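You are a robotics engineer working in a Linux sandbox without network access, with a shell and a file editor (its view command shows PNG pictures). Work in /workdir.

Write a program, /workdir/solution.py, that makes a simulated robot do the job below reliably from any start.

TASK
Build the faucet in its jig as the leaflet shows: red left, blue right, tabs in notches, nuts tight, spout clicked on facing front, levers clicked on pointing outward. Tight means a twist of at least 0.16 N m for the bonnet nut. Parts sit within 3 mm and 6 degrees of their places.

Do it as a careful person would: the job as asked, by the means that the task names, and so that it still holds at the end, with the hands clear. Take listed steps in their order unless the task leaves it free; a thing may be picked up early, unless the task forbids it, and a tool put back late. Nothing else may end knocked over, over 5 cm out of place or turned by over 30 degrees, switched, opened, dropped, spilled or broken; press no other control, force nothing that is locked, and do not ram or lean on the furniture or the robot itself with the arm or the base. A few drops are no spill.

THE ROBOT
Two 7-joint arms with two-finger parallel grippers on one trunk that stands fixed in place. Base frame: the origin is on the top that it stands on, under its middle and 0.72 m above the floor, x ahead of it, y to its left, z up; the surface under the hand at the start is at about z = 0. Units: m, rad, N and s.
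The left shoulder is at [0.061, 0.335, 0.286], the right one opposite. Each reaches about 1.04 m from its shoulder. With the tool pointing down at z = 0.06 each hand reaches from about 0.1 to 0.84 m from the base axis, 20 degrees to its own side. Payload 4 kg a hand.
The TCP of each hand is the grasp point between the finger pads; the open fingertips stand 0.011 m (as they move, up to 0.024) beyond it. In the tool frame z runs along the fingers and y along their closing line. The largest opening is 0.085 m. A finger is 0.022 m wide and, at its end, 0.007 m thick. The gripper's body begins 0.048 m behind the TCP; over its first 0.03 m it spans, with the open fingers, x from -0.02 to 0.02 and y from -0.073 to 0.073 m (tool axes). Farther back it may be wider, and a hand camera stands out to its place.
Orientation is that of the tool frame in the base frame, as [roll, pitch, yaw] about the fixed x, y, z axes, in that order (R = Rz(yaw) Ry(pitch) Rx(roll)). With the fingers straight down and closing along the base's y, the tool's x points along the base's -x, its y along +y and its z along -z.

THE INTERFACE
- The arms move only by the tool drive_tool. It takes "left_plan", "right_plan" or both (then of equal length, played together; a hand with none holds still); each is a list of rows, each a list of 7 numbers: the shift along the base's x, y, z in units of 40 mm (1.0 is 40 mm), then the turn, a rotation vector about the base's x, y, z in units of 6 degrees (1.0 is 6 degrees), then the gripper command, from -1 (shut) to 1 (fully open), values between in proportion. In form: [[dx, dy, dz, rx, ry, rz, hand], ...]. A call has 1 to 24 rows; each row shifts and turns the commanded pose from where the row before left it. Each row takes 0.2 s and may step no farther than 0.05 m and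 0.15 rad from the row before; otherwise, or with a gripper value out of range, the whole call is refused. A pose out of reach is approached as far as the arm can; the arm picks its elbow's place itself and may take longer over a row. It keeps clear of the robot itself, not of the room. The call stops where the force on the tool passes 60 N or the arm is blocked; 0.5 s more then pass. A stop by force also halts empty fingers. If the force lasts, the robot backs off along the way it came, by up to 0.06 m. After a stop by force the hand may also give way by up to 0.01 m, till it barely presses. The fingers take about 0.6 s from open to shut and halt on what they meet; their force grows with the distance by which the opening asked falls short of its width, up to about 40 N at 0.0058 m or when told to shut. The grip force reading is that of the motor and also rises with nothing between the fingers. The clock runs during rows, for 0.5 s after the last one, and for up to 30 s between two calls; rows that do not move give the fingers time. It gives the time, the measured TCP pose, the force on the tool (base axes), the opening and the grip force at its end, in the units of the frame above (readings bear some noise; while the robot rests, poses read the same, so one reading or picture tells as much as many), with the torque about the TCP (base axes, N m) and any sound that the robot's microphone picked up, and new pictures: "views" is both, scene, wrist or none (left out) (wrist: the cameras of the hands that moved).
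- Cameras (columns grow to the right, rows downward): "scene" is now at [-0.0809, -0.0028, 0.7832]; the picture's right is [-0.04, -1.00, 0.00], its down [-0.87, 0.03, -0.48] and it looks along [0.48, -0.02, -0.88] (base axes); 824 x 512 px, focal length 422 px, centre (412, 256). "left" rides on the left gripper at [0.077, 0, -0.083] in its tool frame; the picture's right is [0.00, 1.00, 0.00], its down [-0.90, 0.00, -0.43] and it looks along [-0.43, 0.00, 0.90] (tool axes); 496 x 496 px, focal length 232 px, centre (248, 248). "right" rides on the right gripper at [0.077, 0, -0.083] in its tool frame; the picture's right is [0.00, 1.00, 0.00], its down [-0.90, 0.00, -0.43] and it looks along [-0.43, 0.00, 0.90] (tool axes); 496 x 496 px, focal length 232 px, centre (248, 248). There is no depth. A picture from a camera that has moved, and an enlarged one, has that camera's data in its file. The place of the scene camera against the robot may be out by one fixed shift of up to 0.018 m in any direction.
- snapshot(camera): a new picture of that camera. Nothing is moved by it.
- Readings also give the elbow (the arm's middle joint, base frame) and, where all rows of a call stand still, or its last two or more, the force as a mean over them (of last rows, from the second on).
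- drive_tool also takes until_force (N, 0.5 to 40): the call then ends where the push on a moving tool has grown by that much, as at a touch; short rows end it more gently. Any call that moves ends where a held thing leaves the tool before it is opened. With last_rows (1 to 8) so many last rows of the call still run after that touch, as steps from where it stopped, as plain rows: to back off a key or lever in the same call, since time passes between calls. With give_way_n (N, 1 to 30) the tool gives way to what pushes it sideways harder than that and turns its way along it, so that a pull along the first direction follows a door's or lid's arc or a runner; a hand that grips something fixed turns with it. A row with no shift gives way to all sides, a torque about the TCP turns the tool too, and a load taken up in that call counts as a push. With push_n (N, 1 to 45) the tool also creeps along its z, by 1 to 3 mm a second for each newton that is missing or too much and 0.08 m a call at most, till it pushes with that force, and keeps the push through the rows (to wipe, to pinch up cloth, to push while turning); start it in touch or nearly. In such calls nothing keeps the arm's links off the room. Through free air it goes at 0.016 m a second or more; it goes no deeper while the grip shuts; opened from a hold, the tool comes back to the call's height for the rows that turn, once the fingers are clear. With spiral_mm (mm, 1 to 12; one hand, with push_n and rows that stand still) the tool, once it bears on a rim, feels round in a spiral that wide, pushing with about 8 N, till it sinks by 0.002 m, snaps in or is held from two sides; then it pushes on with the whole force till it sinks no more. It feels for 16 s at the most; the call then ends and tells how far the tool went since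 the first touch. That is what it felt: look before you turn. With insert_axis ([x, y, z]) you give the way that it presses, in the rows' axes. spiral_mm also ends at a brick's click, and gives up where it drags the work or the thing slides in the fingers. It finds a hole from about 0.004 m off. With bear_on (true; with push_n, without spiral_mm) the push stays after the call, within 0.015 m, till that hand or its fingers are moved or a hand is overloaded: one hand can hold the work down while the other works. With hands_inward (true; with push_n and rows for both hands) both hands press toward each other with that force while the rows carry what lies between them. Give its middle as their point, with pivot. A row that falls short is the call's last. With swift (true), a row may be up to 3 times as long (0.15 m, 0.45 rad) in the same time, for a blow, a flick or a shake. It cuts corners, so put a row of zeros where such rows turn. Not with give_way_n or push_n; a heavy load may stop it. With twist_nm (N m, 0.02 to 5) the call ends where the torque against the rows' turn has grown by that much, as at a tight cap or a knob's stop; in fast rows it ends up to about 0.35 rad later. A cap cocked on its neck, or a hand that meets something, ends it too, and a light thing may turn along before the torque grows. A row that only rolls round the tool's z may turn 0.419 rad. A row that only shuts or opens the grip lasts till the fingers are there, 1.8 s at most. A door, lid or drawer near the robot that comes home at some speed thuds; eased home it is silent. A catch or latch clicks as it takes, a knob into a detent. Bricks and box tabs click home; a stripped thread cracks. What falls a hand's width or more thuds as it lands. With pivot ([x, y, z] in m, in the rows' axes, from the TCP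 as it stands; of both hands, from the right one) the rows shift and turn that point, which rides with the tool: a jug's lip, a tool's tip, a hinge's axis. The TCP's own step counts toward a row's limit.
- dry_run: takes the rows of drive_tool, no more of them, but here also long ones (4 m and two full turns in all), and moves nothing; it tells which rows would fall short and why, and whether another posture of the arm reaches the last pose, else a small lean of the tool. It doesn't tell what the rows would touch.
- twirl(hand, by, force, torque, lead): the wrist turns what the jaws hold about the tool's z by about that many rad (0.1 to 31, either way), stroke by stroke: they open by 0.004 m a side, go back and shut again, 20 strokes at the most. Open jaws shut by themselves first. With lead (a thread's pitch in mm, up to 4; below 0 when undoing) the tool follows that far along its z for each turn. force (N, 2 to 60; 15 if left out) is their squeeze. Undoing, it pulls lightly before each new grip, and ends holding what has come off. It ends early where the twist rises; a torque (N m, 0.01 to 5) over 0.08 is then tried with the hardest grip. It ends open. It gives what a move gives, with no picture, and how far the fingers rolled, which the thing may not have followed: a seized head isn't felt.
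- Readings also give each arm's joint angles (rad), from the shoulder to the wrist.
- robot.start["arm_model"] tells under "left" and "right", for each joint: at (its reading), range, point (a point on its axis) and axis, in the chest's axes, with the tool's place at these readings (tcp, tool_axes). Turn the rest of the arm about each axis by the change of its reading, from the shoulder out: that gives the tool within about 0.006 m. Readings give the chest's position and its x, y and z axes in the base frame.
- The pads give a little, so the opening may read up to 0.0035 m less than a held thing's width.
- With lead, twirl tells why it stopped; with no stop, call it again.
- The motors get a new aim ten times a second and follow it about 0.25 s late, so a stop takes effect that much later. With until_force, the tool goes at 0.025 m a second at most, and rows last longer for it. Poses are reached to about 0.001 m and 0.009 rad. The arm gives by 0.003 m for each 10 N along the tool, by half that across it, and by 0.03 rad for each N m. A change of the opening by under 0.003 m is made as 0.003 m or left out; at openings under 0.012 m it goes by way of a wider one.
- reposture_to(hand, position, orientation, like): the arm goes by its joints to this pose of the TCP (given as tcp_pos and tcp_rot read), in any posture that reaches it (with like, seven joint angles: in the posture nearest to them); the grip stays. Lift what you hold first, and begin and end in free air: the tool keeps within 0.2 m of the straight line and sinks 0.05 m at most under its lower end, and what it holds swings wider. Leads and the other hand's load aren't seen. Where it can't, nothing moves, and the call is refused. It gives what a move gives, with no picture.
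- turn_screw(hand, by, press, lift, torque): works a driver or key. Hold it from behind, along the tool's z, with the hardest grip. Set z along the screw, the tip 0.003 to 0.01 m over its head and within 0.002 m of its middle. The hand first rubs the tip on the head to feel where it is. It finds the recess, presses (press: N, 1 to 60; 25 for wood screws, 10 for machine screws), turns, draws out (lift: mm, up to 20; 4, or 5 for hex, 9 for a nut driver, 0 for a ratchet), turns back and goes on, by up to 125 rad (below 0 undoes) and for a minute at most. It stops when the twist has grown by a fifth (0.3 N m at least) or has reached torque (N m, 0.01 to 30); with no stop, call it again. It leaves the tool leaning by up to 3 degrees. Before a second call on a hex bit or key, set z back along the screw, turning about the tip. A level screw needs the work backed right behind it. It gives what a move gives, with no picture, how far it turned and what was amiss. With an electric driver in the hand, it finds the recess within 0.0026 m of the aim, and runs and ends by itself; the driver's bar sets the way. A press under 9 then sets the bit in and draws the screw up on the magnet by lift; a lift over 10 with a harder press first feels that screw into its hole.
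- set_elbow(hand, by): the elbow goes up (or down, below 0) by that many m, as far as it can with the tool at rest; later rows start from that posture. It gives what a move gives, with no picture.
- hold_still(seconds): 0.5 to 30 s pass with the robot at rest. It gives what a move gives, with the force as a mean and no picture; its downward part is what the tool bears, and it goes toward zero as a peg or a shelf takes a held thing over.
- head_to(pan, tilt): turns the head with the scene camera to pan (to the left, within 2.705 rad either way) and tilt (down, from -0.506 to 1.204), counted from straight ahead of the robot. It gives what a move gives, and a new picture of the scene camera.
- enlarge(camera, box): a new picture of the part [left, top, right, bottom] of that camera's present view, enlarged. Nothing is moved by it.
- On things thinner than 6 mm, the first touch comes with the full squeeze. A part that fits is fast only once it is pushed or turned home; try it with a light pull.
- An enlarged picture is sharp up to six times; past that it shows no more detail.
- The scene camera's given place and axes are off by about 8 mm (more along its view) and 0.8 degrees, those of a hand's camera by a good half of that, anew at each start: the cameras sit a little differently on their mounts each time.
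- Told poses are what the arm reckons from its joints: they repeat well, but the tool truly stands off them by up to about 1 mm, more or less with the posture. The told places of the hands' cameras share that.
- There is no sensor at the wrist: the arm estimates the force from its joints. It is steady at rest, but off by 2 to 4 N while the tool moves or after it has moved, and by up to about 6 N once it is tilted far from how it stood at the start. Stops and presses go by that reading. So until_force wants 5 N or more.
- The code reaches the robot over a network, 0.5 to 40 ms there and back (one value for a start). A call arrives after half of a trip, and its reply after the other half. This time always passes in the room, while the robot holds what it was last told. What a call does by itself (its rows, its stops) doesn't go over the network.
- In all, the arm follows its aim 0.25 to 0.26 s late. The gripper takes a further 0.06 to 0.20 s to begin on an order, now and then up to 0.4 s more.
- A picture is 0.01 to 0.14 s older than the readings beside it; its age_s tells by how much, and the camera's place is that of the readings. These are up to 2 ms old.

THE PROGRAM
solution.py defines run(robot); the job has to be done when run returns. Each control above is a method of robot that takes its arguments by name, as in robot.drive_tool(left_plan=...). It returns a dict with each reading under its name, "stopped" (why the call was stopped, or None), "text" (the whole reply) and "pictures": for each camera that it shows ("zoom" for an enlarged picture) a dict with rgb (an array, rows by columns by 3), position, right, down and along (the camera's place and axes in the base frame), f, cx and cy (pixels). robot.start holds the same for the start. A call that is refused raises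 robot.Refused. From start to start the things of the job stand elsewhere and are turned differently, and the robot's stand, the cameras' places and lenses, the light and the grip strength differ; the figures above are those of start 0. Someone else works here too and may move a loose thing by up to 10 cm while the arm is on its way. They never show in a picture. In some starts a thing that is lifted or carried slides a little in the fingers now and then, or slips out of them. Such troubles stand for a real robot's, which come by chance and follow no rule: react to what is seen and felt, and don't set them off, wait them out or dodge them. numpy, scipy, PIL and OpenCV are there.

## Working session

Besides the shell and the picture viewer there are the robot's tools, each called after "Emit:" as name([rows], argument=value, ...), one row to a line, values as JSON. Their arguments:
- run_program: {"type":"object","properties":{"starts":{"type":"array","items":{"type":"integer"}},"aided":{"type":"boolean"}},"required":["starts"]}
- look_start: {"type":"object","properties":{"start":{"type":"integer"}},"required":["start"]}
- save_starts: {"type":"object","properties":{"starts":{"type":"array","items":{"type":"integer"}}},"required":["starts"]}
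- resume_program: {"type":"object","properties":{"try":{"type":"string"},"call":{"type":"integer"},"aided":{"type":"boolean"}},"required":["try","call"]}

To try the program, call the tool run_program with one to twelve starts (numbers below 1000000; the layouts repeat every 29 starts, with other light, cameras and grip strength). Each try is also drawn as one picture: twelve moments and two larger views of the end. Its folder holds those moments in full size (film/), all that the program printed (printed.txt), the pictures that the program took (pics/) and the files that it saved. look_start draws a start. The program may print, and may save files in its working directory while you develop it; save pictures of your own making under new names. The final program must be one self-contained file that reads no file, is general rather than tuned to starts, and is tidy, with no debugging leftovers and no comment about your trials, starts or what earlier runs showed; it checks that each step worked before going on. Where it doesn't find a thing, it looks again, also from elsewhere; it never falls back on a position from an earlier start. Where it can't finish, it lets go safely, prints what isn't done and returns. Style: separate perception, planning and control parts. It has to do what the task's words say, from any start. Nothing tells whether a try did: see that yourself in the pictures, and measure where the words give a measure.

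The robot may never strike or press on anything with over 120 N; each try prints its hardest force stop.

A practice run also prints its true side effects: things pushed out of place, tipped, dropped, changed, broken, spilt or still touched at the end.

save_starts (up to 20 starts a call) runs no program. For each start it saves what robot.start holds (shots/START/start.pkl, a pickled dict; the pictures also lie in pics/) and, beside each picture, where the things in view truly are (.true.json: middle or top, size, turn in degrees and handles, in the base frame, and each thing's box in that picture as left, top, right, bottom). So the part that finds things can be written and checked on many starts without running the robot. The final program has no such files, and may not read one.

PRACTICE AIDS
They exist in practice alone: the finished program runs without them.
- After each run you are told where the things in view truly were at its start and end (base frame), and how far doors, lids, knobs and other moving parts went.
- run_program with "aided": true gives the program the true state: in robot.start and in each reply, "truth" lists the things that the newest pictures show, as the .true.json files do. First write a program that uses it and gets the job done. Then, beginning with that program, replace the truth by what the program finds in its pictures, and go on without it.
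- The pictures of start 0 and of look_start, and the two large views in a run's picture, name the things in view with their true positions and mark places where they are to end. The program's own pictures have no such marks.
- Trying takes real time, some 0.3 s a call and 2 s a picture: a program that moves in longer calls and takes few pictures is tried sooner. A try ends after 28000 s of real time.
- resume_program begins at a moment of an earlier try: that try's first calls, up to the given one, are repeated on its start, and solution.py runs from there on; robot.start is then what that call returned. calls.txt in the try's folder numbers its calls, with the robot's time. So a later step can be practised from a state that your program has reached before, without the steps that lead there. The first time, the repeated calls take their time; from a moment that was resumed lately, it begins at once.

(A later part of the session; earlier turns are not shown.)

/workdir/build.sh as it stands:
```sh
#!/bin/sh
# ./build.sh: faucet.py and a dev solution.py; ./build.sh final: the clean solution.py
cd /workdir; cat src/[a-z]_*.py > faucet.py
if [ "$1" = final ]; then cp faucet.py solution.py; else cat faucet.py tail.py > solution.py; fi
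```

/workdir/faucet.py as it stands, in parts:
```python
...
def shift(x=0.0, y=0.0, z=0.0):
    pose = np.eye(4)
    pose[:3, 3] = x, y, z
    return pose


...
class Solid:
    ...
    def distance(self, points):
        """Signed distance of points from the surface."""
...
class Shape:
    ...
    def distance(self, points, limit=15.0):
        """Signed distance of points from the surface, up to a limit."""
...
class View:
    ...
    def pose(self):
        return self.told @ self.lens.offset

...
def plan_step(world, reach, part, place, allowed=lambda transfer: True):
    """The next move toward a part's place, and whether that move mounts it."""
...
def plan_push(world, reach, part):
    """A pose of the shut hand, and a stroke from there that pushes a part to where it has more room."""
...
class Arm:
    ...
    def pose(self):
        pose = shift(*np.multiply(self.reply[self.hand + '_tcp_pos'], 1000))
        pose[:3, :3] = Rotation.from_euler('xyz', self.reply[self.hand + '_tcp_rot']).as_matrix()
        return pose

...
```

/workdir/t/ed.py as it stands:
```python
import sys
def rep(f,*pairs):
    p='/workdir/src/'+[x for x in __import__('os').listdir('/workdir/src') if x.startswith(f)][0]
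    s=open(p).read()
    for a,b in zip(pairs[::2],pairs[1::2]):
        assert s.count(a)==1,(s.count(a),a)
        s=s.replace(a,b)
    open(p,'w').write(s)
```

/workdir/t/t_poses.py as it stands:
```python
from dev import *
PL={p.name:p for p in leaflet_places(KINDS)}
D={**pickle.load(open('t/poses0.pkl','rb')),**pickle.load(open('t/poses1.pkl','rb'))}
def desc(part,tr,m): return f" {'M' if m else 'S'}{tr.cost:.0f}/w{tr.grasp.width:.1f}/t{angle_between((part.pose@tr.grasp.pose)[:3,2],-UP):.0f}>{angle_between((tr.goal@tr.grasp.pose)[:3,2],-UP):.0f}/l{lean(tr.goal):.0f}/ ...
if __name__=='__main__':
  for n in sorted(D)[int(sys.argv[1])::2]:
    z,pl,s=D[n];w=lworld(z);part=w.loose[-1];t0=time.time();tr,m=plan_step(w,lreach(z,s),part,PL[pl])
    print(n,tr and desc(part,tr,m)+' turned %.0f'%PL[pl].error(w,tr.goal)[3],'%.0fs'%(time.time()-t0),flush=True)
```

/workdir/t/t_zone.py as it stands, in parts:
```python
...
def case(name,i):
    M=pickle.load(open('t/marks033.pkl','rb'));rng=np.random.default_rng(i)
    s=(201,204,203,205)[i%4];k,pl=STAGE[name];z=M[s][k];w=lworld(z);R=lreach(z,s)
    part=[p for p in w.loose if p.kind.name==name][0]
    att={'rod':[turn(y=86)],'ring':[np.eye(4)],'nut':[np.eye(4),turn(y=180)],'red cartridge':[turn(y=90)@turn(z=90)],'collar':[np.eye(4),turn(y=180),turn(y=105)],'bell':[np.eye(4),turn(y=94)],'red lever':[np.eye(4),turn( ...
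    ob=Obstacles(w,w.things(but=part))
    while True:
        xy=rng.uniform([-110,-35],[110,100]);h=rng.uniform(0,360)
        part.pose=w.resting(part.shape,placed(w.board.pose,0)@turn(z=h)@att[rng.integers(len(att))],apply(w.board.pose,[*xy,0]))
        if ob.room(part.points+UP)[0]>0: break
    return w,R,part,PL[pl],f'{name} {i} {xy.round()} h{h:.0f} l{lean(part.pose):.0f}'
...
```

```bash
cd /workdir/t && export OPENBLAS_NUM_THREADS=1 PYTHONPATH=$PYTHONPATH:/workdir:/workdir/t && cat > e62.py <<'EOF'
from ed import rep
rep('e',"""            other.staged = True
""","""            other.staged = not transfer or other.misses > 0
""")
EOF
python3 e62.py && cd .. && ./build.sh && cp t/hook_gap.py hook.py && cat >> t/t_zone.py <<'EOF'
def solve2(w,R,part,place):
    out='';pushes=0
    for k in range(7):
        tr,m=plan_step(w,R,part,place)
        if tr: return out+desc(part,tr,m)
        p=plan_push(w,R,part)
        gaps={o:o.distance(part.points,70.).min() for o in w.loose if o is not part and (o.kind.steadiness or not p or pushes>1)}
        o=min(gaps,key=gaps.get,default=None)
        if o and gaps[o]<70: w.loose.remove(o);out+=' clear '+o.kind.name;continue
        if not p: break
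        pushes+=1;out+=' push'+str((p[1]@w.board.pose[:3,:3])[:2].round());part.pose=shift(*p[1])@part.pose
    return out+' DEAD'
if __name__=='__main__' and sys.argv[1]=='sweep2':
    for name in sys.argv[4:]:
      for i in range(int(sys.argv[2]),int(sys.argv[3])):
        t0=time.time();w,R,part,place,txt=case(name,i)
        print(txt,solve2(w,R,part,place),'%.0fs'%(time.time()-t0),flush=True)
EOF
sed -i 's/xy=rng.uniform(\[-110,-35\],\[110,100\])/xy=rng.uniform([-110,-35],[110,100]) if i<100 else rng.uniform([-260,-160],[140,125])/' t/t_zone.py
(nice python3 t/t_zone.py sweep2 0 24 rod > t/zone_rod.txt 2>&1 &) ; (nice python3 t/t_zone.py sweep2 100 130 rod ring nut > t/zone_other.txt 2>&1 &)
```

```text
(no output)
```

Emit:
run_program(starts=[301,304,307,313], aided=true)

```text
start 301: the program ran to its end; ended at 484 s after 266 calls; force stops 0; side effects: none; picture: runs/038_start301/film.png
truly, at the start (base frame, m): red valve cartridge middle [0.693, -0.064, 0.042], turned 134.0 degrees; packing ring middle [0.63, 0.082, 0.022], turned -180.0 degrees; handle bell middle [0.188, -0.046, 0.035], turned 57.0 degrees; blue valve cartridge middle [0.529, 0.182, 0.009], turned -164.0 degrees; packing ring middle [0.63, 0.017, 0.022], turned -180.0 degrees; handle bell middle [0.286, 0.008, 0.035], turned 101.0 degrees; spout collar middle [0.593, 0.152, 0.011], turned 152.0 degrees; lift rod middle [0.639, -0.054, 0.051], turned -180.0 degrees; bonnet nut middle [0.695, 0.082, 0.02], turned -180.0 degrees; red dot lever middle [0.135, 0.053, 0.024], turned 90.0 degrees; bonnet nut middle [0.695, 0.012, 0.02], turned -180.0 degrees; blue dot lever middle [0.21, 0.071, 0.02], turned -65.0 degrees; gooseneck spout middle [0.415,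 -0.058, 0.082], turned -90.0 degrees; leaflet middle [0.471, -0.278, 0.133], turned -179.0 degrees; faucet body middle [0.42, 0.062, 0.06], turned -180.0 degrees; faucet parts board middle [0.42, -0.008, 0.036], turned -180.0 degrees
truly, at the end (base frame, m): red valve cartridge middle [0.693, -0.064, 0.042], turned 134.0 degrees; packing ring middle [0.63, 0.082, 0.022], turned -180.0 degrees; handle bell middle [0.369, 0.062, 0.087], turned 76.0 degrees; blue valve cartridge middle [0.529, 0.182, 0.009], turned -164.0 degrees; packing ring middle [0.63, 0.017, 0.022], turned -180.0 degrees; handle bell middle [0.471, 0.063, 0.087], turned 129.0 degrees; spout collar middle [0.593, 0.152, 0.011], turned 152.0 degrees; lift rod middle [0.419, 0.038, 0.103], turned 90.0 degrees; bonnet nut middle [0.695, 0.082, 0.02], turned -180.0 degrees; red dot lever middle [0.135, 0.053, 0.024], turned 90.0 degrees; bonnet nut middle [0.695, 0.012, 0.02], turned -180.0 degrees; blue dot lever middle [0.21, 0.071, 0.02], turned -65.0 degrees; gooseneck spout middle [0.42, 0.107, 0.157], turned -180.0 degrees; leaflet middle [0.471, -0.278, 0.133], turned -179.0 degrees
hook: forcing
lift rod: the fingers cannot get at the part
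The faucet is built.

start 304: the program ran to its end; ended at 507 s after 281 calls; force stops 0; side effects: none; picture: runs/038_start304/film.png
truly, at the start (base frame, m): red valve cartridge middle [0.493, 0.152, 0.03], turned -29.0 degrees; packing ring middle [0.63, 0.082, 0.022], turned 180.0 degrees; handle bell middle [0.178, -0.038, 0.035], turned -82.0 degrees; blue valve cartridge middle [0.553, 0.049, 0.042], turned 171.0 degrees; packing ring middle [0.63, 0.017, 0.022], turned -180.0 degrees; handle bell middle [0.319, -0.034, 0.035], turned 3.0 degrees; spout collar middle [0.497, -0.013, 0.023], turned -21.0 degrees; lift rod middle [0.64, -0.053, 0.051], turned -180.0 degrees; bonnet nut middle [0.695, 0.082, 0.02], turned 180.0 degrees; red dot lever middle [0.135, 0.053, 0.024], turned 90.0 degrees; bonnet nut middle [0.696, 0.031, 0.02], turned 101.0 degrees; blue dot lever middle [0.195, 0.053, 0.024], turned -90.0 degrees; gooseneck spout middle [0.415, -0.058, 0.082], turned -90.0 degrees; faucet body middle [0.42, 0.062, 0.06], turned 180.0 degrees; leaflet middle [0.43, -0.269, 0.133], turned -179.0 degrees; faucet parts board middle [0.42, -0.008, 0.036], turned 180.0 degrees
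truly, at the end (base frame, m): red valve cartridge middle [0.493, 0.152, 0.03], turned -29.0 degrees; packing ring middle [0.63, 0.082, 0.022], turned 180.0 degrees; handle bell middle [0.37, 0.062, 0.087], turned -59.0 degrees; blue valve cartridge middle [0.553, 0.049, 0.042], turned 171.0 degrees; packing ring middle [0.63, 0.017, 0.022], turned 180.0 degrees; handle bell middle [0.47, 0.062, 0.087], turned 35.0 degrees; spout collar middle [0.497, -0.013, 0.023], turned -21.0 degrees; lift rod middle [0.422, 0.039, 0.103], turned -14.0 degrees; bonnet nut middle [0.695, 0.082, 0.02], turned 180.0 degrees; red dot lever middle [0.135, 0.053, 0.024], turned 90.0 degrees; bonnet nut middle [0.696, 0.031, 0.02], turned 101.0 degrees; blue dot lever middle [0.195, 0.053, 0.024], turned -90.0 degrees; gooseneck spout middle [0.419, 0.107, 0.157], turned -179.0 degrees; leaflet middle [0.43, -0.269, 0.133], turned -179.0 degrees
hook: forcing
lift rod: the fingers cannot get at the part
The faucet is built.

start 307: the program ran to its end; ended at 528 s after 281 calls; force stops 0; side effects: none; picture: runs/038_start307/film.png
truly, at the start (base frame, m): red valve cartridge middle [0.725, 0.175, 0.03], turned 115.0 degrees; packing ring middle [0.63, 0.082, 0.022], turned 180.0 degrees; handle bell middle [0.209, 0.173, 0.023], turned -153.0 degrees; blue valve cartridge middle [0.503, 0.176, 0.03], turned -147.0 degrees; packing ring middle [0.63, 0.017, 0.022], turned 180.0 degrees; handle bell middle [0.275, -0.009, 0.035], turned 177.0 degrees; spout collar middle [0.559, 0.155, 0.011], turned 67.0 degrees; lift rod middle [0.64, -0.053, 0.051], turned -180.0 degrees; bonnet nut middle [0.7, 0.071, 0.02], turned -179.0 degrees; red dot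 lever middle [0.135, 0.053, 0.024], turned 90.0 degrees; bonnet nut middle [0.708, 0.009, 0.02], turned 48.0 degrees; blue dot lever middle [0.195, 0.053, 0.024], turned -90.0 degrees; gooseneck spout middle [0.415, -0.058, 0.082], turned -90.0 degrees; faucet body middle [0.42, 0.062, 0.06], turned 180.0 degrees; leaflet middle [0.421, -0.257, 0.133], turned -180.0 degrees; faucet parts board middle [0.42, -0.008, 0.036], turned 180.0 degrees
truly, at the end (base frame, m): red valve cartridge middle [0.725, 0.175, 0.03], turned 115.0 degrees; packing ring middle [0.63, 0.082, 0.022], turned 180.0 degrees; handle bell middle [0.37, 0.061, 0.087], turned -155.0 degrees; blue valve cartridge middle [0.503, 0.176, 0.03], turned -147.0 degrees; packing ring middle [0.63, 0.017, 0.022], turned 180.0 degrees; handle bell middle [0.472, 0.061, 0.087], turned -152.0 degrees; spout collar middle [0.559, 0.155, 0.011], turned 67.0 degrees; lift rod middle [0.42, 0.038, 0.103], turned 164.0 degrees; bonnet nut middle [0.7, 0.071, 0.02], turned -180.0 degrees; red dot lever middle [0.135, 0.053, 0.024], turned 90.0 degrees; bonnet nut middle [0.708, 0.009, 0.02], turned 48.0 degrees; blue dot lever middle [0.195, 0.053, 0.024], turned -90.0 degrees; gooseneck spout middle [0.421, 0.106, 0.157], turned 180.0 degrees; leaflet middle [0.421, -0.257, 0.133], turned -180.0 degrees
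hook: forcing
lift rod: the fingers cannot get at the part
The faucet is built.

start 313: the program ran to its end; ended at 512 s after 285 calls; force stops 0; side effects: none; picture: runs/038_start313/film.png
truly, at the start (base frame, m): red valve cartridge middle [0.332, 0.005, 0.042], turned -16.0 degrees; packing ring middle [0.17, -0.082, 0.022], turned 0.0 degrees; handle bell middle [0.535, -0.077, 0.035], turned 0.0 degrees; blue valve cartridge middle [0.276, 0.023, 0.042], turned 15.0 degrees; packing ring middle [0.17, -0.017, 0.022], turned 0.0 degrees; handle bell middle [0.535, 0.008, 0.035], turned 0.0 degrees; spout collar middle [0.172, -0.172, 0.011], turned -144.0 degrees; lift rod middle [0.16, 0.053, 0.051], turned 0.0 degrees; bonnet nut middle [0.105, -0.082, 0.02], turned 0.0 degrees; red dot lever middle [0.689, -0.051, 0.017], turned 168.0 degrees; bonnet nut middle [0.105, -0.012, 0.02], turned 0.0 degrees; blue dot lever middle [0.605, -0.053, 0.024], turned 90.0 degrees; gooseneck spout middle [0.385, 0.058, 0.082], turned 90.0 degrees; leaflet middle [0.44, 0.269, 0.133], turned 4.0 degrees; faucet body middle [0.38, -0.062, 0.06], turned 0.0 degrees; faucet parts board middle [0.38, 0.008, 0.036], turned 0.0 degrees
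truly, at the end (base frame, m): red valve cartridge middle [0.332, 0.005, 0.042], turned -16.0 degrees; packing ring middle [0.17, -0.082, 0.022], turned 0.0 degrees; handle bell middle [0.329, -0.062, 0.087], turned 16.0 degrees; blue valve cartridge middle [0.276, 0.023, 0.042], turned 15.0 degrees; packing ring middle [0.17, -0.017, 0.022], turned 0.0 degrees; handle bell middle [0.43, -0.062, 0.087], turned -13.0 degrees; spout collar middle [0.172, -0.172, 0.011], turned -144.0 degrees; lift rod middle [0.378, -0.038, 0.103], turned 151.0 degrees; bonnet nut middle [0.105, -0.082, 0.02], turned 0.0 degrees; red dot lever middle [0.689, -0.052, 0.017], turned 172.0 degrees; bonnet nut middle [0.105, -0.012, 0.02], turned 0.0 degrees; blue dot lever middle [0.605, -0.053, 0.024], turned 90.0 degrees; gooseneck spout middle [0.379, -0.107, 0.157], turned -1.0 degrees; leaflet middle [0.44, 0.269, 0.133], turned 4.0 degrees
lift rod: the fingers cannot get at the part
The faucet is built.
```

```bash
cd /workdir && rm hook.py; sleep 500; cat t/zone_rod.txt | grep "push\|clear\|DEAD"; wc -l t/zone_*.txt; grep "push\|clear\|DEAD" t/zone_other.txt
```

```text
rod 6 [ 8. 11.] h133 l86  push[-11.  -0.] push[11. -3.] clear spout M8/w13.6/t26>60/l0/g7,7 156s
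rod 7 [-60.   6.] h314 l86  push[-88.  24.] S13/w13.6/t11>11/l86/g3,7 139s
rod 11 [27. 15.] h184 l86  push[-23. -14.] push[ 23. -13.] clear spout S19/w4.4/t16>16/l86/g5,7 208s
rod 20 [ 5. 20.] h26 l86  push[-27.  -0.] push[27.  0.] clear spout S15/w4.4/t4>4/l86/g7,7 106s
rod 22 [-29.  -8.] h32 l86  push[-43.  -0.] S25/w13.6/t24>24/l86/g3,7 49s
  66 t/zone_other.txt
  24 t/zone_rod.txt
  90 total
rod 107 [ -1. -24.] h181 l86  push[131.   0.] S15/w4.4/t4>4/l86/g7,7 70s
rod 115 [21. 12.] h196 l86  push[19.  0.] push[-25. -25.] clear spout push[-119.   32.] M10/w13.6/t26>60/l0/g3,7 399s
rod 120 [2. 5.] h203 l86  push[43.  0.] push[  9. -16.] clear spout S23/w4.4/t19>19/l86/g5,7 193s
ring 104 [75. 37.] h78 l0  clear bell push[70. 70.] M3/w23.2/t0>0/l0/g7,7 104s
ring 115 [21. 12.] h196 l0  push[59.  0.] M3/w23.2/t0>0/l0/g7,7 75s
ring 121 [-28.   9.] h286 l0  clear collar push[-103.   28.] M3/w23.2/t0>0/l0/g7,7 113s
ring 124 [39. 27.] h338 l0  clear spout S8/w23.2/t0>0/l0/g7,7 64s
```

```bash
cd /workdir && pkill -f t_zone; ls hook.py 2>&1; ./build.sh; mkdir -p t/src_039 && cp src/* t/src_039/
```

```text
ls: cannot access 'hook.py': No such file or directory
```

Emit:
run_program(starts=[1032,1035,1036,1037,1040,1041,1042,1043,1044,1045,1046,1047], aided=true)

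```text
start 1032: the program ran to its end; ended at 1121 s after 594 calls; force stops 0; side effects: none; picture: runs/039_start1032/film.png
truly, at the start (base frame, m): red valve cartridge middle [0.725, 0.175, 0.03], turned 115.0 degrees; packing ring middle [0.63, 0.082, 0.022], turned 180.0 degrees; handle bell middle [0.209, 0.173, 0.023], turned -153.0 degrees; blue valve cartridge middle [0.503, 0.176, 0.03], turned -147.0 degrees; packing ring middle [0.63, 0.017, 0.022], turned 180.0 degrees; handle bell middle [0.275, -0.009, 0.035], turned 177.0 degrees; spout collar middle [0.559, 0.155, 0.011], turned 67.0 degrees; lift rod middle [0.64, -0.053, 0.051], turned -180.0 degrees; bonnet nut middle [0.7, 0.071, 0.02], turned -179.0 degrees; red dot lever middle [0.135, 0.053, 0.024], turned 90.0 degrees; bonnet nut middle [0.708, 0.009, 0.02], turned 48.0 degrees; blue dot lever middle [0.195, 0.053, 0.024], turned -90.0 degrees; gooseneck spout middle [0.415, -0.058, 0.082], turned -90.0 degrees; faucet body middle [0.42, 0.062, 0.06], turned 180.0 degrees; leaflet middle [0.421, -0.257, 0.133], turned -180.0 degrees; faucet parts board middle [0.42, -0.008, 0.036], turned 180.0 degrees
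truly, at the end (base frame, m): red valve cartridge middle [0.471, 0.062, 0.094], turned -180.0 degrees; packing ring middle [0.471, 0.061, 0.092], turned 172.0 degrees; handle bell middle [0.369, 0.062, 0.087], turned -169.0 degrees; blue valve cartridge middle [0.369, 0.061, 0.094], turned -180.0 degrees; handle bell middle [0.471, 0.062, 0.087], turned -155.0 degrees; spout collar middle [0.42, 0.062, 0.075], turned 65.0 degrees; lift rod middle [0.419, 0.037, 0.103], turned 165.0 degrees; bonnet nut middle [0.471, 0.062, 0.089], turned -170.0 degrees; red dot lever middle [0.495, 0.063, 0.125], turned -178.0 degrees; blue dot lever middle [0.345, 0.061, 0.125], turned -179.0 degrees; gooseneck spout middle [0.419, 0.107, 0.157], turned -179.0 degrees; leaflet middle [0.421, -0.257, 0.133], turned -180.0 degrees
right bell: the part does not go on to its place
The faucet is built.

start 1035: the program ran to its end; ended at 1085 s after 562 calls; force stops 0; side effects: none; picture: runs/039_start1035/film.png
truly, at the start (base frame, m): red valve cartridge middle [0.731, 0.163, 0.03], turned -29.0 degrees; packing ring middle [0.63, 0.082, 0.022], turned 180.0 degrees; handle bell middle [0.218, 0.172, 0.023], turned 110.0 degrees; blue valve cartridge middle [0.46, -0.013, 0.042], turned -118.0 degrees; packing ring middle [0.63, 0.017, 0.022], turned -180.0 degrees; handle bell middle [0.273, -0.039, 0.035], turned 94.0 degrees; spout collar middle [0.517, -0.019, 0.023], turned -162.0 degrees; lift rod middle [0.64, -0.053, 0.051], turned -180.0 degrees; bonnet nut middle [0.679, 0.101, 0.02], turned 33.0 degrees; red dot lever middle [0.122, 0.076, 0.02], turned -34.0 degrees; bonnet nut middle [0.695, 0.012, 0.02], turned 180.0 degrees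; blue dot lever middle [0.195, 0.053, 0.024], turned -90.0 degrees; gooseneck spout middle [0.415, -0.058, 0.082], turned -90.0 degrees; faucet body middle [0.42, 0.062, 0.06], turned 180.0 degrees; leaflet middle [0.462, -0.273, 0.133], turned 177.0 degrees; faucet parts board middle [0.42, -0.008, 0.036], turned 180.0 degrees
truly, at the end (base frame, m): red valve cartridge middle [0.471, 0.062, 0.094], turned 0.0 degrees; packing ring middle [0.471, 0.063, 0.092], turned 173.0 degrees; handle bell middle [0.367, 0.062, 0.087], turned 125.0 degrees; blue valve cartridge middle [0.368, 0.062, 0.094], turned -1.0 degrees; packing ring middle [0.369, 0.062, 0.092], turned 155.0 degrees; handle bell middle [0.47, 0.062, 0.087], turned 125.0 degrees; spout collar middle [0.419, 0.062, 0.075], turned 95.0 degrees; lift rod middle [0.417, 0.04, 0.103], turned 167.0 degrees; bonnet nut middle [0.47, 0.063, 0.089], turned -134.0 degrees; red dot lever middle [0.494, 0.063, 0.125], turned -179.0 degrees; bonnet nut middle [0.368, 0.063, 0.089], turned -179.0 degrees; blue dot lever middle [0.344, 0.062, 0.125], turned -180.0 degrees; gooseneck spout middle [0.418, 0.108, 0.157], turned -178.0 degrees; leaflet middle [0.462, -0.273, 0.133], turned 177.0 degrees
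left nut: the part slipped out of the fingers
The faucet is built.

start 1036: the program ran to its end; ended at 968 s after 504 calls; force stops 0; side effects: none; picture: runs/039_start1036/film.png
truly, at the start (base frame, m): red valve cartridge middle [0.544, 0.167, 0.03], turned -37.0 degrees; packing ring middle [0.63, 0.082, 0.022], turned 180.0 degrees; handle bell middle [0.265, 0.077, 0.035], turned -180.0 degrees; blue valve cartridge middle [0.592, -0.028, 0.042], turned -75.0 degrees; packing ring middle [0.63, 0.017, 0.022], turned -180.0 degrees; handle bell middle [0.295, -0.012, 0.035], turned -26.0 degrees; spout collar middle [0.635, 0.168, 0.011], turned 78.0 degrees; lift rod middle [0.64, -0.053, 0.051], turned -180.0 degrees; bonnet nut middle [0.695, 0.082, 0.02], turned 180.0 degrees; red dot lever middle [0.135, 0.053, 0.024], turned 90.0 degrees; bonnet nut middle [0.695, 0.012, 0.02], turned 180.0 degrees; blue dot lever middle [0.195, 0.053, 0.024], turned -90.0 degrees; gooseneck spout middle [0.415, -0.058, 0.082], turned -90.0 degrees; faucet body middle [0.42, 0.062, 0.06], turned 180.0 degrees; leaflet middle [0.446, -0.265, 0.133], turned -178.0 degrees; faucet parts board middle [0.42, -0.008, 0.036], turned 180.0 degrees
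truly, at the end (base frame, m): red valve cartridge middle [0.472, 0.062, 0.094], turned 1.0 degrees; packing ring middle [0.472, 0.062, 0.092], turned -180.0 degrees; handle bell middle [0.37, 0.061, 0.087], turned -179.0 degrees; blue valve cartridge middle [0.37, 0.061, 0.094], turned 0.0 degrees; packing ring middle [0.369, 0.061, 0.092], turned 166.0 degrees; handle bell middle [0.472, 0.063, 0.087], turned -6.0 degrees; spout collar middle [0.42, 0.061, 0.075], turned 34.0 degrees; lift rod middle [0.419, 0.039, 0.103], turned 166.0 degrees; red dot lever middle [0.496, 0.062, 0.125], turned 180.0 degrees; bonnet nut middle [0.37, 0.061, 0.089], turned -178.0 degrees; blue dot lever middle [0.346, 0.061, 0.125], turned -179.0 degrees; gooseneck spout middle [0.42, 0.107, 0.157], turned -180.0 degrees; leaflet middle [0.446, -0.265, 0.133], turned -178.0 degrees
The faucet is built.

start 1037: the program ran to its end; ended at 1009 s after 543 calls; force stops 0; side effects: none; picture: runs/039_start1037/film.png
truly, at the start (base frame, m): red valve cartridge middle [0.723, -0.047, 0.042], turned 141.0 degrees; packing ring middle [0.63, 0.082, 0.022], turned 180.0 degrees; handle bell middle [0.265, 0.077, 0.035], turned -180.0 degrees; blue valve cartridge middle [0.559, -0.03, 0.042], turned -117.0 degrees; packing ring middle [0.63, 0.017, 0.022], turned -180.0 degrees; handle bell middle [0.3, -0.025, 0.035], turned 3.0 degrees; spout collar middle [0.572, 0.177, 0.011], turned -128.0 degrees; lift rod middle [0.64, -0.053, 0.051], turned -180.0 degrees; bonnet nut middle [0.711, 0.096, 0.02], turned -39.0 degrees; red dot lever middle [0.135, 0.053, 0.024], turned 90.0 degrees; bonnet nut middle [0.695, 0.012, 0.02], turned 180.0 degrees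; blue dot lever middle [0.195, 0.071, 0.021], turned -42.0 degrees; gooseneck spout middle [0.415, -0.058, 0.082], turned -90.0 degrees; leaflet middle [0.389, -0.267, 0.133], turned -177.0 degrees; faucet body middle [0.42, 0.062, 0.06], turned 180.0 degrees; faucet parts board middle [0.42, -0.008, 0.036], turned 180.0 degrees
truly, at the end (base frame, m): packing ring middle [0.471, 0.062, 0.092], turned 175.0 degrees; handle bell middle [0.368, 0.061, 0.087], turned -177.0 degrees; blue valve cartridge middle [0.369, 0.061, 0.094], turned -178.0 degrees; packing ring middle [0.368, 0.061, 0.092], turned 158.0 degrees; handle bell middle [0.47, 0.061, 0.087], turned 28.0 degrees; spout collar middle [0.419, 0.061, 0.075], turned -168.0 degrees; lift rod middle [0.42, 0.037, 0.103], turned 167.0 degrees; bonnet nut middle [0.368, 0.061, 0.089], turned -69.0 degrees; red dot lever middle [0.494, 0.063, 0.125], turned -178.0 degrees; bonnet nut middle [0.47, 0.062, 0.089], turned 47.0 degrees; blue dot lever middle [0.344, 0.061, 0.125], turned -180.0 degrees; gooseneck spout middle [0.418, 0.107, 0.157], turned -179.0 degrees; leaflet middle [0.389, -0.267, 0.133], turned -177.0 degrees
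The faucet is built.

start 1040: the program ran to its end; ended at 1141 s after 612 calls; force stops 0; side effects: none; picture: runs/039_start1040/film.png
truly, at the start (base frame, m): red valve cartridge middle [0.681, 0.152, 0.03], turned -40.0 degrees; packing ring middle [0.63, 0.082, 0.022], turned 180.0 degrees; handle bell middle [0.217, 0.176, 0.023], turned -81.0 degrees; blue valve cartridge middle [0.458, -0.015, 0.042], turned -165.0 degrees; packing ring middle [0.63, 0.017, 0.022], turned 180.0 degrees; handle bell middle [0.283, 0.008, 0.035], turned 13.0 degrees; spout collar middle [0.544, 0.145, 0.011], turned 55.0 degrees; lift rod middle [0.64, -0.053, 0.051], turned -180.0 degrees; bonnet nut middle [0.677, 0.067, 0.02], turned -20.0 degrees; red dot lever middle [0.135, 0.053, 0.024], turned 90.0 degrees; bonnet nut middle [0.695, 0.012, 0.02], turned 180.0 degrees; blue dot lever middle [0.195, 0.053, 0.024], turned -90.0 degrees; gooseneck spout middle [0.415, -0.058, 0.082], turned -90.0 degrees; leaflet middle [0.441, -0.266, 0.133], turned -177.0 degrees; faucet body middle [0.42, 0.062, 0.06], turned 180.0 degrees; faucet parts board middle [0.42, -0.008, 0.036], turned 180.0 degrees
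truly, at the end (base frame, m): red valve cartridge middle [0.471, 0.061, 0.094], turned 0.0 degrees; packing ring middle [0.471, 0.061, 0.092], turned 171.0 degrees; handle bell middle [0.369, 0.061, 0.087], turned 31.0 degrees; blue valve cartridge middle [0.369, 0.061, 0.094], turned 180.0 degrees; packing ring middle [0.37, 0.061, 0.092], turned 159.0 degrees; handle bell middle [0.47, 0.062, 0.087], turned 44.0 degrees; spout collar middle [0.42, 0.061, 0.075], turned 78.0 degrees; lift rod middle [0.42, 0.036, 0.103], turned 164.0 degrees; bonnet nut middle [0.47, 0.061, 0.089], turned -74.0 degrees; red dot lever middle [0.494, 0.061, 0.125], turned 179.0 degrees; bonnet nut middle [0.368, 0.061, 0.089], turned 172.0 degrees; blue dot lever middle [0.344, 0.061, 0.125], turned 180.0 degrees; gooseneck spout middle [0.419, 0.106, 0.157], turned 180.0 degrees; leaflet middle [0.441, -0.266, 0.133], turned -177.0 degrees
left nut: the fingers did not close on the part
left nut: the part is not where it was expected
right bell: the part slipped out of the fingers
The faucet is built.

start 1041: the program ran to its end; ended at 1008 s after 532 calls; force stops 0; side effects: none; picture: runs/039_start1041/film.png
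truly, at the start (base frame, m): red valve cartridge middle [0.451, -0.01, 0.042], turned 165.0 degrees; packing ring middle [0.63, 0.082, 0.022], turned 180.0 degrees; handle bell middle [0.21, 0.142, 0.03], turned -131.0 degrees; blue valve cartridge middle [0.532, 0.098, 0.042], turned -97.0 degrees; packing ring middle [0.63, 0.017, 0.022], turned -180.0 degrees; handle bell middle [0.2, -0.047, 0.035], turned -53.0 degrees; spout collar middle [0.507, 0.145, 0.011], turned -55.0 degrees; lift rod middle [0.64, -0.053, 0.051], turned -180.0 degrees; bonnet nut middle [0.695, 0.082, 0.02], turned 180.0 degrees; red dot lever middle [0.135, 0.053, 0.024], turned 90.0 degrees; bonnet nut middle [0.695, 0.012, 0.02], turned 180.0 degrees; blue dot lever middle [0.195, 0.053, 0.024], turned -90.0 degrees; gooseneck spout middle [0.415, -0.058, 0.082], turned -90.0 degrees; leaflet middle [0.439, -0.267, 0.133], turned -177.0 degrees; faucet body middle [0.42, 0.062, 0.06], turned 180.0 degrees; faucet parts board middle [0.42, -0.008, 0.036], turned 180.0 degrees
truly, at the end (base frame, m): red valve cartridge middle [0.471, 0.062, 0.094], turned 179.0 degrees; packing ring middle [0.471, 0.062, 0.092], turned 172.0 degrees; handle bell middle [0.471, 0.062, 0.087], turned -146.0 degrees; blue valve cartridge middle [0.369, 0.062, 0.094], turned 179.0 degrees; packing ring middle [0.369, 0.062, 0.092], turned 158.0 degrees; handle bell middle [0.369, 0.062, 0.087], turned -28.0 degrees; spout collar middle [0.42, 0.062, 0.075], turned -24.0 degrees; lift rod middle [0.42, 0.039, 0.103], turned 164.0 degrees; bonnet nut middle [0.47, 0.063, 0.089], turned 47.0 degrees; red dot lever middle [0.495, 0.062, 0.125], turned 179.0 degrees; bonnet nut middle [0.368, 0.063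, 0.089], turned -140.0 degrees; blue dot lever middle [0.344, 0.062, 0.125], turned -180.0 degrees; gooseneck spout middle [0.419, 0.108, 0.157], turned -180.0 degrees; leaflet middle [0.439, -0.267, 0.133], turned -177.0 degrees
The faucet is built.

start 1042: the program ran to its end; ended at 1224 s after 643 calls; force stops 0; side effects: none; picture: runs/039_start1042/film.png
truly, at the start (base frame, m): red valve cartridge middle [0.608, 0.137, 0.03], turned -41.0 degrees; packing ring middle [0.63, 0.082, 0.022], turned 180.0 degrees; handle bell middle [0.286, -0.031, 0.035], turned 128.0 degrees; blue valve cartridge middle [0.649, 0.177, 0.03], turned -88.0 degrees; packing ring middle [0.63, 0.017, 0.022], turned -180.0 degrees; handle bell middle [0.175, 0.149, 0.029], turned 97.0 degrees; spout collar middle [0.496, -0.006, 0.023], turned 166.0 degrees; lift rod middle [0.64, -0.053, 0.051], turned -180.0 degrees; bonnet nut middle [0.695, 0.082, 0.02], turned 180.0 degrees; red dot lever middle [0.135, 0.053, 0.024], turned 90.0 degrees; bonnet nut middle [0.695, 0.012, 0.02], turned 180.0 degrees; blue dot lever middle [0.195, 0.053, 0.024], turned -90.0 degrees; gooseneck spout middle [0.415, -0.058, 0.082], turned -90.0 degrees; leaflet middle [0.438, -0.277, 0.133], turned -179.0 degrees; faucet body middle [0.42, 0.062, 0.06], turned 180.0 degrees; faucet parts board middle [0.42, -0.008, 0.036], turned 180.0 degrees
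truly, at the end (base frame, m): red valve cartridge middle [0.471, 0.062, 0.094], turned -1.0 degrees; packing ring middle [0.471, 0.062, 0.092], turned 172.0 degrees; handle bell middle [0.47, 0.062, 0.087], turned 157.0 degrees; blue valve cartridge middle [0.369, 0.062, 0.094], turned -180.0 degrees; handle bell middle [0.369, 0.062, 0.087], turned 115.0 degrees; spout collar middle [0.419, 0.063, 0.075], turned -169.0 degrees; lift rod middle [0.421, 0.04, 0.103], turned 165.0 degrees; bonnet nut middle [0.47, 0.063, 0.089], turned 47.0 degrees; red dot lever middle [0.494, 0.062, 0.125], turned 179.0 degrees; blue dot lever middle [0.344, 0.062, 0.125], turned 179.0 degrees; gooseneck spout middle [0.419, 0.107, 0.157], turned -179.0 degrees; leaflet middle [0.438, -0.277, 0.133], turned -179.0 degrees
right lever: the part slipped out of the fingers
right lever: the part slipped out of the fingers
right lever: the part slipped out of the fingers
The faucet is built.

start 1043: the program ran to its end; ended at 1081 s after 595 calls; force stops 0; side effects: none; picture: runs/039_start1043/film.png
truly, at the start (base frame, m): red valve cartridge middle [0.511, 0.0, 0.042], turned -26.0 degrees; packing ring middle [0.63, 0.082, 0.022], turned 180.0 degrees; handle bell middle [0.177, -0.045, 0.035], turned 137.0 degrees; blue valve cartridge middle [0.694, -0.054, 0.042], turned 131.0 degrees; packing ring middle [0.63, 0.017, 0.022], turned 180.0 degrees; handle bell middle [0.265, -0.008, 0.035], turned 180.0 degrees; spout collar middle [0.533, 0.139, 0.018], turned -14.0 degrees; lift rod middle [0.64, -0.053, 0.051], turned -180.0 degrees; bonnet nut middle [0.695, 0.082, 0.02], turned 180.0 degrees; red dot lever middle [0.135, 0.053, 0.024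], turned 90.0 degrees; bonnet nut middle [0.676, 0.008, 0.02], turned 6.0 degrees; blue dot lever middle [0.195, 0.053, 0.024], turned -90.0 degrees; gooseneck spout middle [0.415, -0.058, 0.082], turned -90.0 degrees; leaflet middle [0.41, -0.259, 0.133], turned -180.0 degrees; faucet body middle [0.42, 0.062, 0.06], turned 180.0 degrees; faucet parts board middle [0.42, -0.008, 0.036], turned 180.0 degrees
truly, at the end (base frame, m): red valve cartridge middle [0.472, 0.062, 0.094], turned -1.0 degrees; packing ring middle [0.472, 0.063, 0.092], turned 125.0 degrees; handle bell middle [0.37, 0.061, 0.087], turned 166.0 degrees; packing ring middle [0.37, 0.061, 0.092], turned 113.0 degrees; handle bell middle [0.472, 0.062, 0.087], turned -143.0 degrees; spout collar middle [0.421, 0.061, 0.075], turned 3.0 degrees; lift rod middle [0.421, 0.037, 0.103], turned 167.0 degrees; bonnet nut middle [0.37, 0.061, 0.089], turned 31.0 degrees; red dot lever middle [0.496, 0.063, 0.125], turned -178.0 degrees; bonnet nut middle [0.472, 0.062, 0.089], turned -73.0 degrees; blue dot lever middle [0.346, 0.061, 0.125], turned -179.0 degrees; gooseneck spout middle [0.42, 0.107, 0.157], turned -179.0 degrees; leaflet middle [0.41, -0.259, 0.133], turned -180.0 degrees
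The faucet is built.

start 1044: the program ran to its end; ended at 1203 s after 661 calls; force stops 0; side effects: none; picture: runs/039_start1044/film.png
truly, at the start (base frame, m): red valve cartridge middle [0.293, 0.043, 0.042], turned -111.0 degrees; packing ring middle [0.17, -0.082, 0.022], turned 0.0 degrees; handle bell middle [0.588, -0.154, 0.028], turned -123.0 degrees; blue valve cartridge middle [0.014, -0.082, 0.009], turned -90.0 degrees; packing ring middle [0.17, -0.017, 0.022], turned 0.0 degrees; handle bell middle [0.528, 0.044, 0.035], turned 171.0 degrees; spout collar middle [0.237, 0.039, 0.023], turned -84.0 degrees; lift rod middle [0.16, 0.053, 0.051], turned 0.0 degrees; bonnet nut middle [0.105, -0.082, 0.02], turned 0.0 degrees; red dot lever middle [0.667, -0.054, 0.02], turned 4.0 degrees; bonnet nut middle [0.105, -0.012, 0.02], turned 0.0 degrees; blue dot lever middle [0.605, -0.053, 0.024], turned 90.0 degrees; gooseneck spout middle [0.385, 0.058, 0.082], turned 90.0 degrees; faucet body middle [0.38, -0.062, 0.06], turned 0.0 degrees; leaflet middle [0.414, 0.282, 0.133], turned 0.0 degrees; faucet parts board middle [0.38, 0.008, 0.036], turned 0.0 degrees
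truly, at the end (base frame, m): red valve cartridge middle [0.328, -0.062, 0.094], turned 175.0 degrees; packing ring middle [0.328, -0.061, 0.092], turned -22.0 degrees; handle bell middle [0.43, -0.062, 0.087], turned -107.0 degrees; packing ring middle [0.431, -0.062, 0.092], turned -39.0 degrees; handle bell middle [0.329, -0.062, 0.087], turned 178.0 degrees; spout collar middle [0.379, -0.062, 0.075], turned -84.0 degrees; lift rod middle [0.377, -0.04, 0.103], turned -31.0 degrees; bonnet nut middle [0.328, -0.062, 0.089], turned -46.0 degrees; red dot lever middle [0.304, -0.062, 0.125], turned -1.0 degrees; bonnet nut middle [0.43, -0.063, 0.089], turned -74.0 degrees; blue dot lever middle [0.454, -0.063, 0.125], turned -1.0 degrees; gooseneck spout middle [0.379, -0.107, 0.157], turned 0.0 degrees; leaflet middle [0.414, 0.282, 0.133], turned 0.0 degrees
The faucet is built.

start 1045: the program ran to its end; ended at 1075 s after 563 calls; force stops 0; side effects: none; picture: runs/039_start1045/film.png
truly, at the start (base frame, m): red valve cartridge middle [0.667, 0.112, 0.042], turned -25.0 degrees; packing ring middle [0.63, 0.082, 0.022], turned 180.0 degrees; handle bell middle [0.265, 0.077, 0.035], turned 180.0 degrees; blue valve cartridge middle [0.564, 0.17, 0.03], turned 106.0 degrees; packing ring middle [0.63, 0.017, 0.022], turned 180.0 degrees; handle bell middle [0.265, -0.008, 0.035], turned 180.0 degrees; spout collar middle [0.538, -0.033, 0.023], turned 106.0 degrees; lift rod middle [0.64, -0.053, 0.051], turned -180.0 degrees; bonnet nut middle [0.713, 0.091, 0.02], turned 19.0 degrees; red dot lever middle [0.135, 0.053, 0.024], turned 90.0 degrees; bonnet nut middle [0.695, 0.012, 0.02], turned 180.0 degrees;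 blue dot lever middle [0.195, 0.053, 0.024], turned -90.0 degrees; gooseneck spout middle [0.415, -0.058, 0.082], turned -90.0 degrees; leaflet middle [0.406, -0.274, 0.133], turned -180.0 degrees; faucet body middle [0.42, 0.062, 0.06], turned 180.0 degrees; faucet parts board middle [0.42, -0.008, 0.036], turned 180.0 degrees
truly, at the end (base frame, m): packing ring middle [0.471, 0.062, 0.092], turned 178.0 degrees; handle bell middle [0.471, 0.063, 0.087], turned -165.0 degrees; blue valve cartridge middle [0.369, 0.062, 0.094], turned -1.0 degrees; packing ring middle [0.37, 0.062, 0.092], turned 163.0 degrees; handle bell middle [0.369, 0.062, 0.087], turned -168.0 degrees; spout collar middle [0.42, 0.062, 0.075], turned 90.0 degrees; lift rod middle [0.42, 0.039, 0.103], turned 166.0 degrees; red dot lever middle [0.495, 0.062, 0.125], turned 180.0 degrees; bonnet nut middle [0.471, 0.062, 0.089], turned -178.0 degrees; blue dot lever middle [0.345, 0.062, 0.125], turned -180.0 degrees; gooseneck spout middle [0.42, 0.107, 0.157], turned -180.0 degrees; leaflet middle [0.406, -0.274, 0.133], turned -180.0 degrees
right bell: the part slipped out of the fingers
The faucet is built.

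start 1046: the program ran to its end; ended at 1069 s after 577 calls; force stops 0; side effects: none; picture: runs/039_start1046/film.png
truly, at the start (base frame, m): red valve cartridge middle [0.595, -0.05, 0.042], turned 121.0 degrees; packing ring middle [0.63, 0.082, 0.022], turned 180.0 degrees; handle bell middle [0.265, 0.077, 0.035], turned -180.0 degrees; blue valve cartridge middle [0.576, 0.167, 0.03], turned 4.0 degrees; packing ring middle [0.63, 0.017, 0.022], turned 180.0 degrees; handle bell middle [0.193, -0.034, 0.035], turned 147.0 degrees; spout collar middle [0.717, -0.058, 0.023], turned 41.0 degrees; lift rod middle [0.64, -0.053, 0.051], turned -180.0 degrees; bonnet nut middle [0.702, 0.066, 0.02], turned -148.0 degrees; red dot lever middle [0.135, 0.053, 0.024], turned 90.0 degrees; bonnet nut middle [0.695, 0.012, 0.02], turned 180.0 degrees; blue dot lever middle [0.195, 0.053, 0.024], turned -90.0 degrees; gooseneck spout middle [0.415, -0.058, 0.082], turned -90.0 degrees; leaflet middle [0.411, -0.278, 0.133], turned 179.0 degrees; faucet body middle [0.42, 0.062, 0.06], turned 180.0 degrees; faucet parts board middle [0.42, -0.008, 0.036], turned 180.0 degrees
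truly, at the end (base frame, m): red valve cartridge middle [0.472, 0.061, 0.094], turned 179.0 degrees; packing ring middle [0.471, 0.061, 0.092], turned 172.0 degrees; handle bell middle [0.472, 0.062, 0.087], turned -165.0 degrees; blue valve cartridge middle [0.37, 0.062, 0.094], turned -1.0 degrees; packing ring middle [0.37, 0.062, 0.092], turned 155.0 degrees; handle bell middle [0.37, 0.062, 0.087], turned 178.0 degrees; spout collar middle [0.421, 0.062, 0.075], turned 25.0 degrees; lift rod middle [0.422, 0.04, 0.103], turned 141.0 degrees; bonnet nut middle [0.37, 0.063, 0.089], turned 31.0 degrees; red dot lever middle [0.496, 0.062, 0.125], turned -180.0 degrees; bonnet nut middle [0.472, 0.062, 0.089], turned 45.0 degrees; blue dot lever middle [0.346, 0.062, 0.125], turned -180.0 degrees; gooseneck spout middle [0.42, 0.107, 0.157], turned -180.0 degrees; leaflet middle [0.411, -0.278, 0.133], turned 179.0 degrees
right nut: the part slipped out of the fingers
collar: the part slipped out of the fingers
The faucet is built.

start 1047: the program ran to its end; ended at 1104 s after 617 calls; force stops 0; side effects: none; picture: runs/039_start1047/film.png
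truly, at the start (base frame, m): red valve cartridge middle [0.505, -0.039, 0.042], turned -37.0 degrees; packing ring middle [0.63, 0.082, 0.022], turned 180.0 degrees; handle bell middle [0.218, 0.147, 0.029], turned 176.0 degrees; blue valve cartridge middle [0.528, 0.071, 0.042], turned -59.0 degrees; packing ring middle [0.63, 0.017, 0.022], turned -180.0 degrees; handle bell middle [0.255, 0.024, 0.035], turned -74.0 degrees; spout collar middle [0.648, 0.146, 0.011], turned -68.0 degrees; lift rod middle [0.64, -0.053, 0.051], turned -180.0 degrees; bonnet nut middle [0.695, 0.082, 0.02], turned 180.0 degrees; red dot lever middle [0.137, 0.074, 0.023], turned -73.0 degrees; bonnet nut middle [0.7, 0.003, 0.02], turned 68.0 degrees; blue dot lever middle [0.195, 0.053, 0.024], turned -90.0 degrees; gooseneck spout middle [0.415, -0.058, 0.082], turned -90.0 degrees; leaflet middle [0.417, -0.265, 0.133], turned 178.0 degrees; faucet body middle [0.42, 0.062, 0.06], turned -180.0 degrees; faucet parts board middle [0.42, -0.008, 0.036], turned 180.0 degrees
truly, at the end (base frame, m): red valve cartridge middle [0.471, 0.062, 0.094], turned 0.0 degrees; packing ring middle [0.471, 0.062, 0.092], turned 173.0 degrees; handle bell middle [0.368, 0.062, 0.087], turned 173.0 degrees; blue valve cartridge middle [0.369, 0.061, 0.094], turned 180.0 degrees; packing ring middle [0.369, 0.061, 0.092], turned 164.0 degrees; handle bell middle [0.47, 0.062, 0.087], turned -49.0 degrees; spout collar middle [0.42, 0.062, 0.075], turned -38.0 degrees; lift rod middle [0.417, 0.039, 0.103], turned 166.0 degrees; bonnet nut middle [0.47, 0.062, 0.089], turned 47.0 degrees; red dot lever middle [0.494, 0.062, 0.125], turned 180.0 degrees; bonnet nut middle [0.368, 0.061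, 0.089], turned -77.0 degrees; blue dot lever middle [0.344, 0.061, 0.125], turned -179.0 degrees; gooseneck spout middle [0.419, 0.107, 0.157], turned -179.0 degrees; leaflet middle [0.417, -0.265, 0.133], turned 178.0 degrees
right nut: the part is no longer where it was
right nut: the part is not where it was expected
The faucet is built.
```

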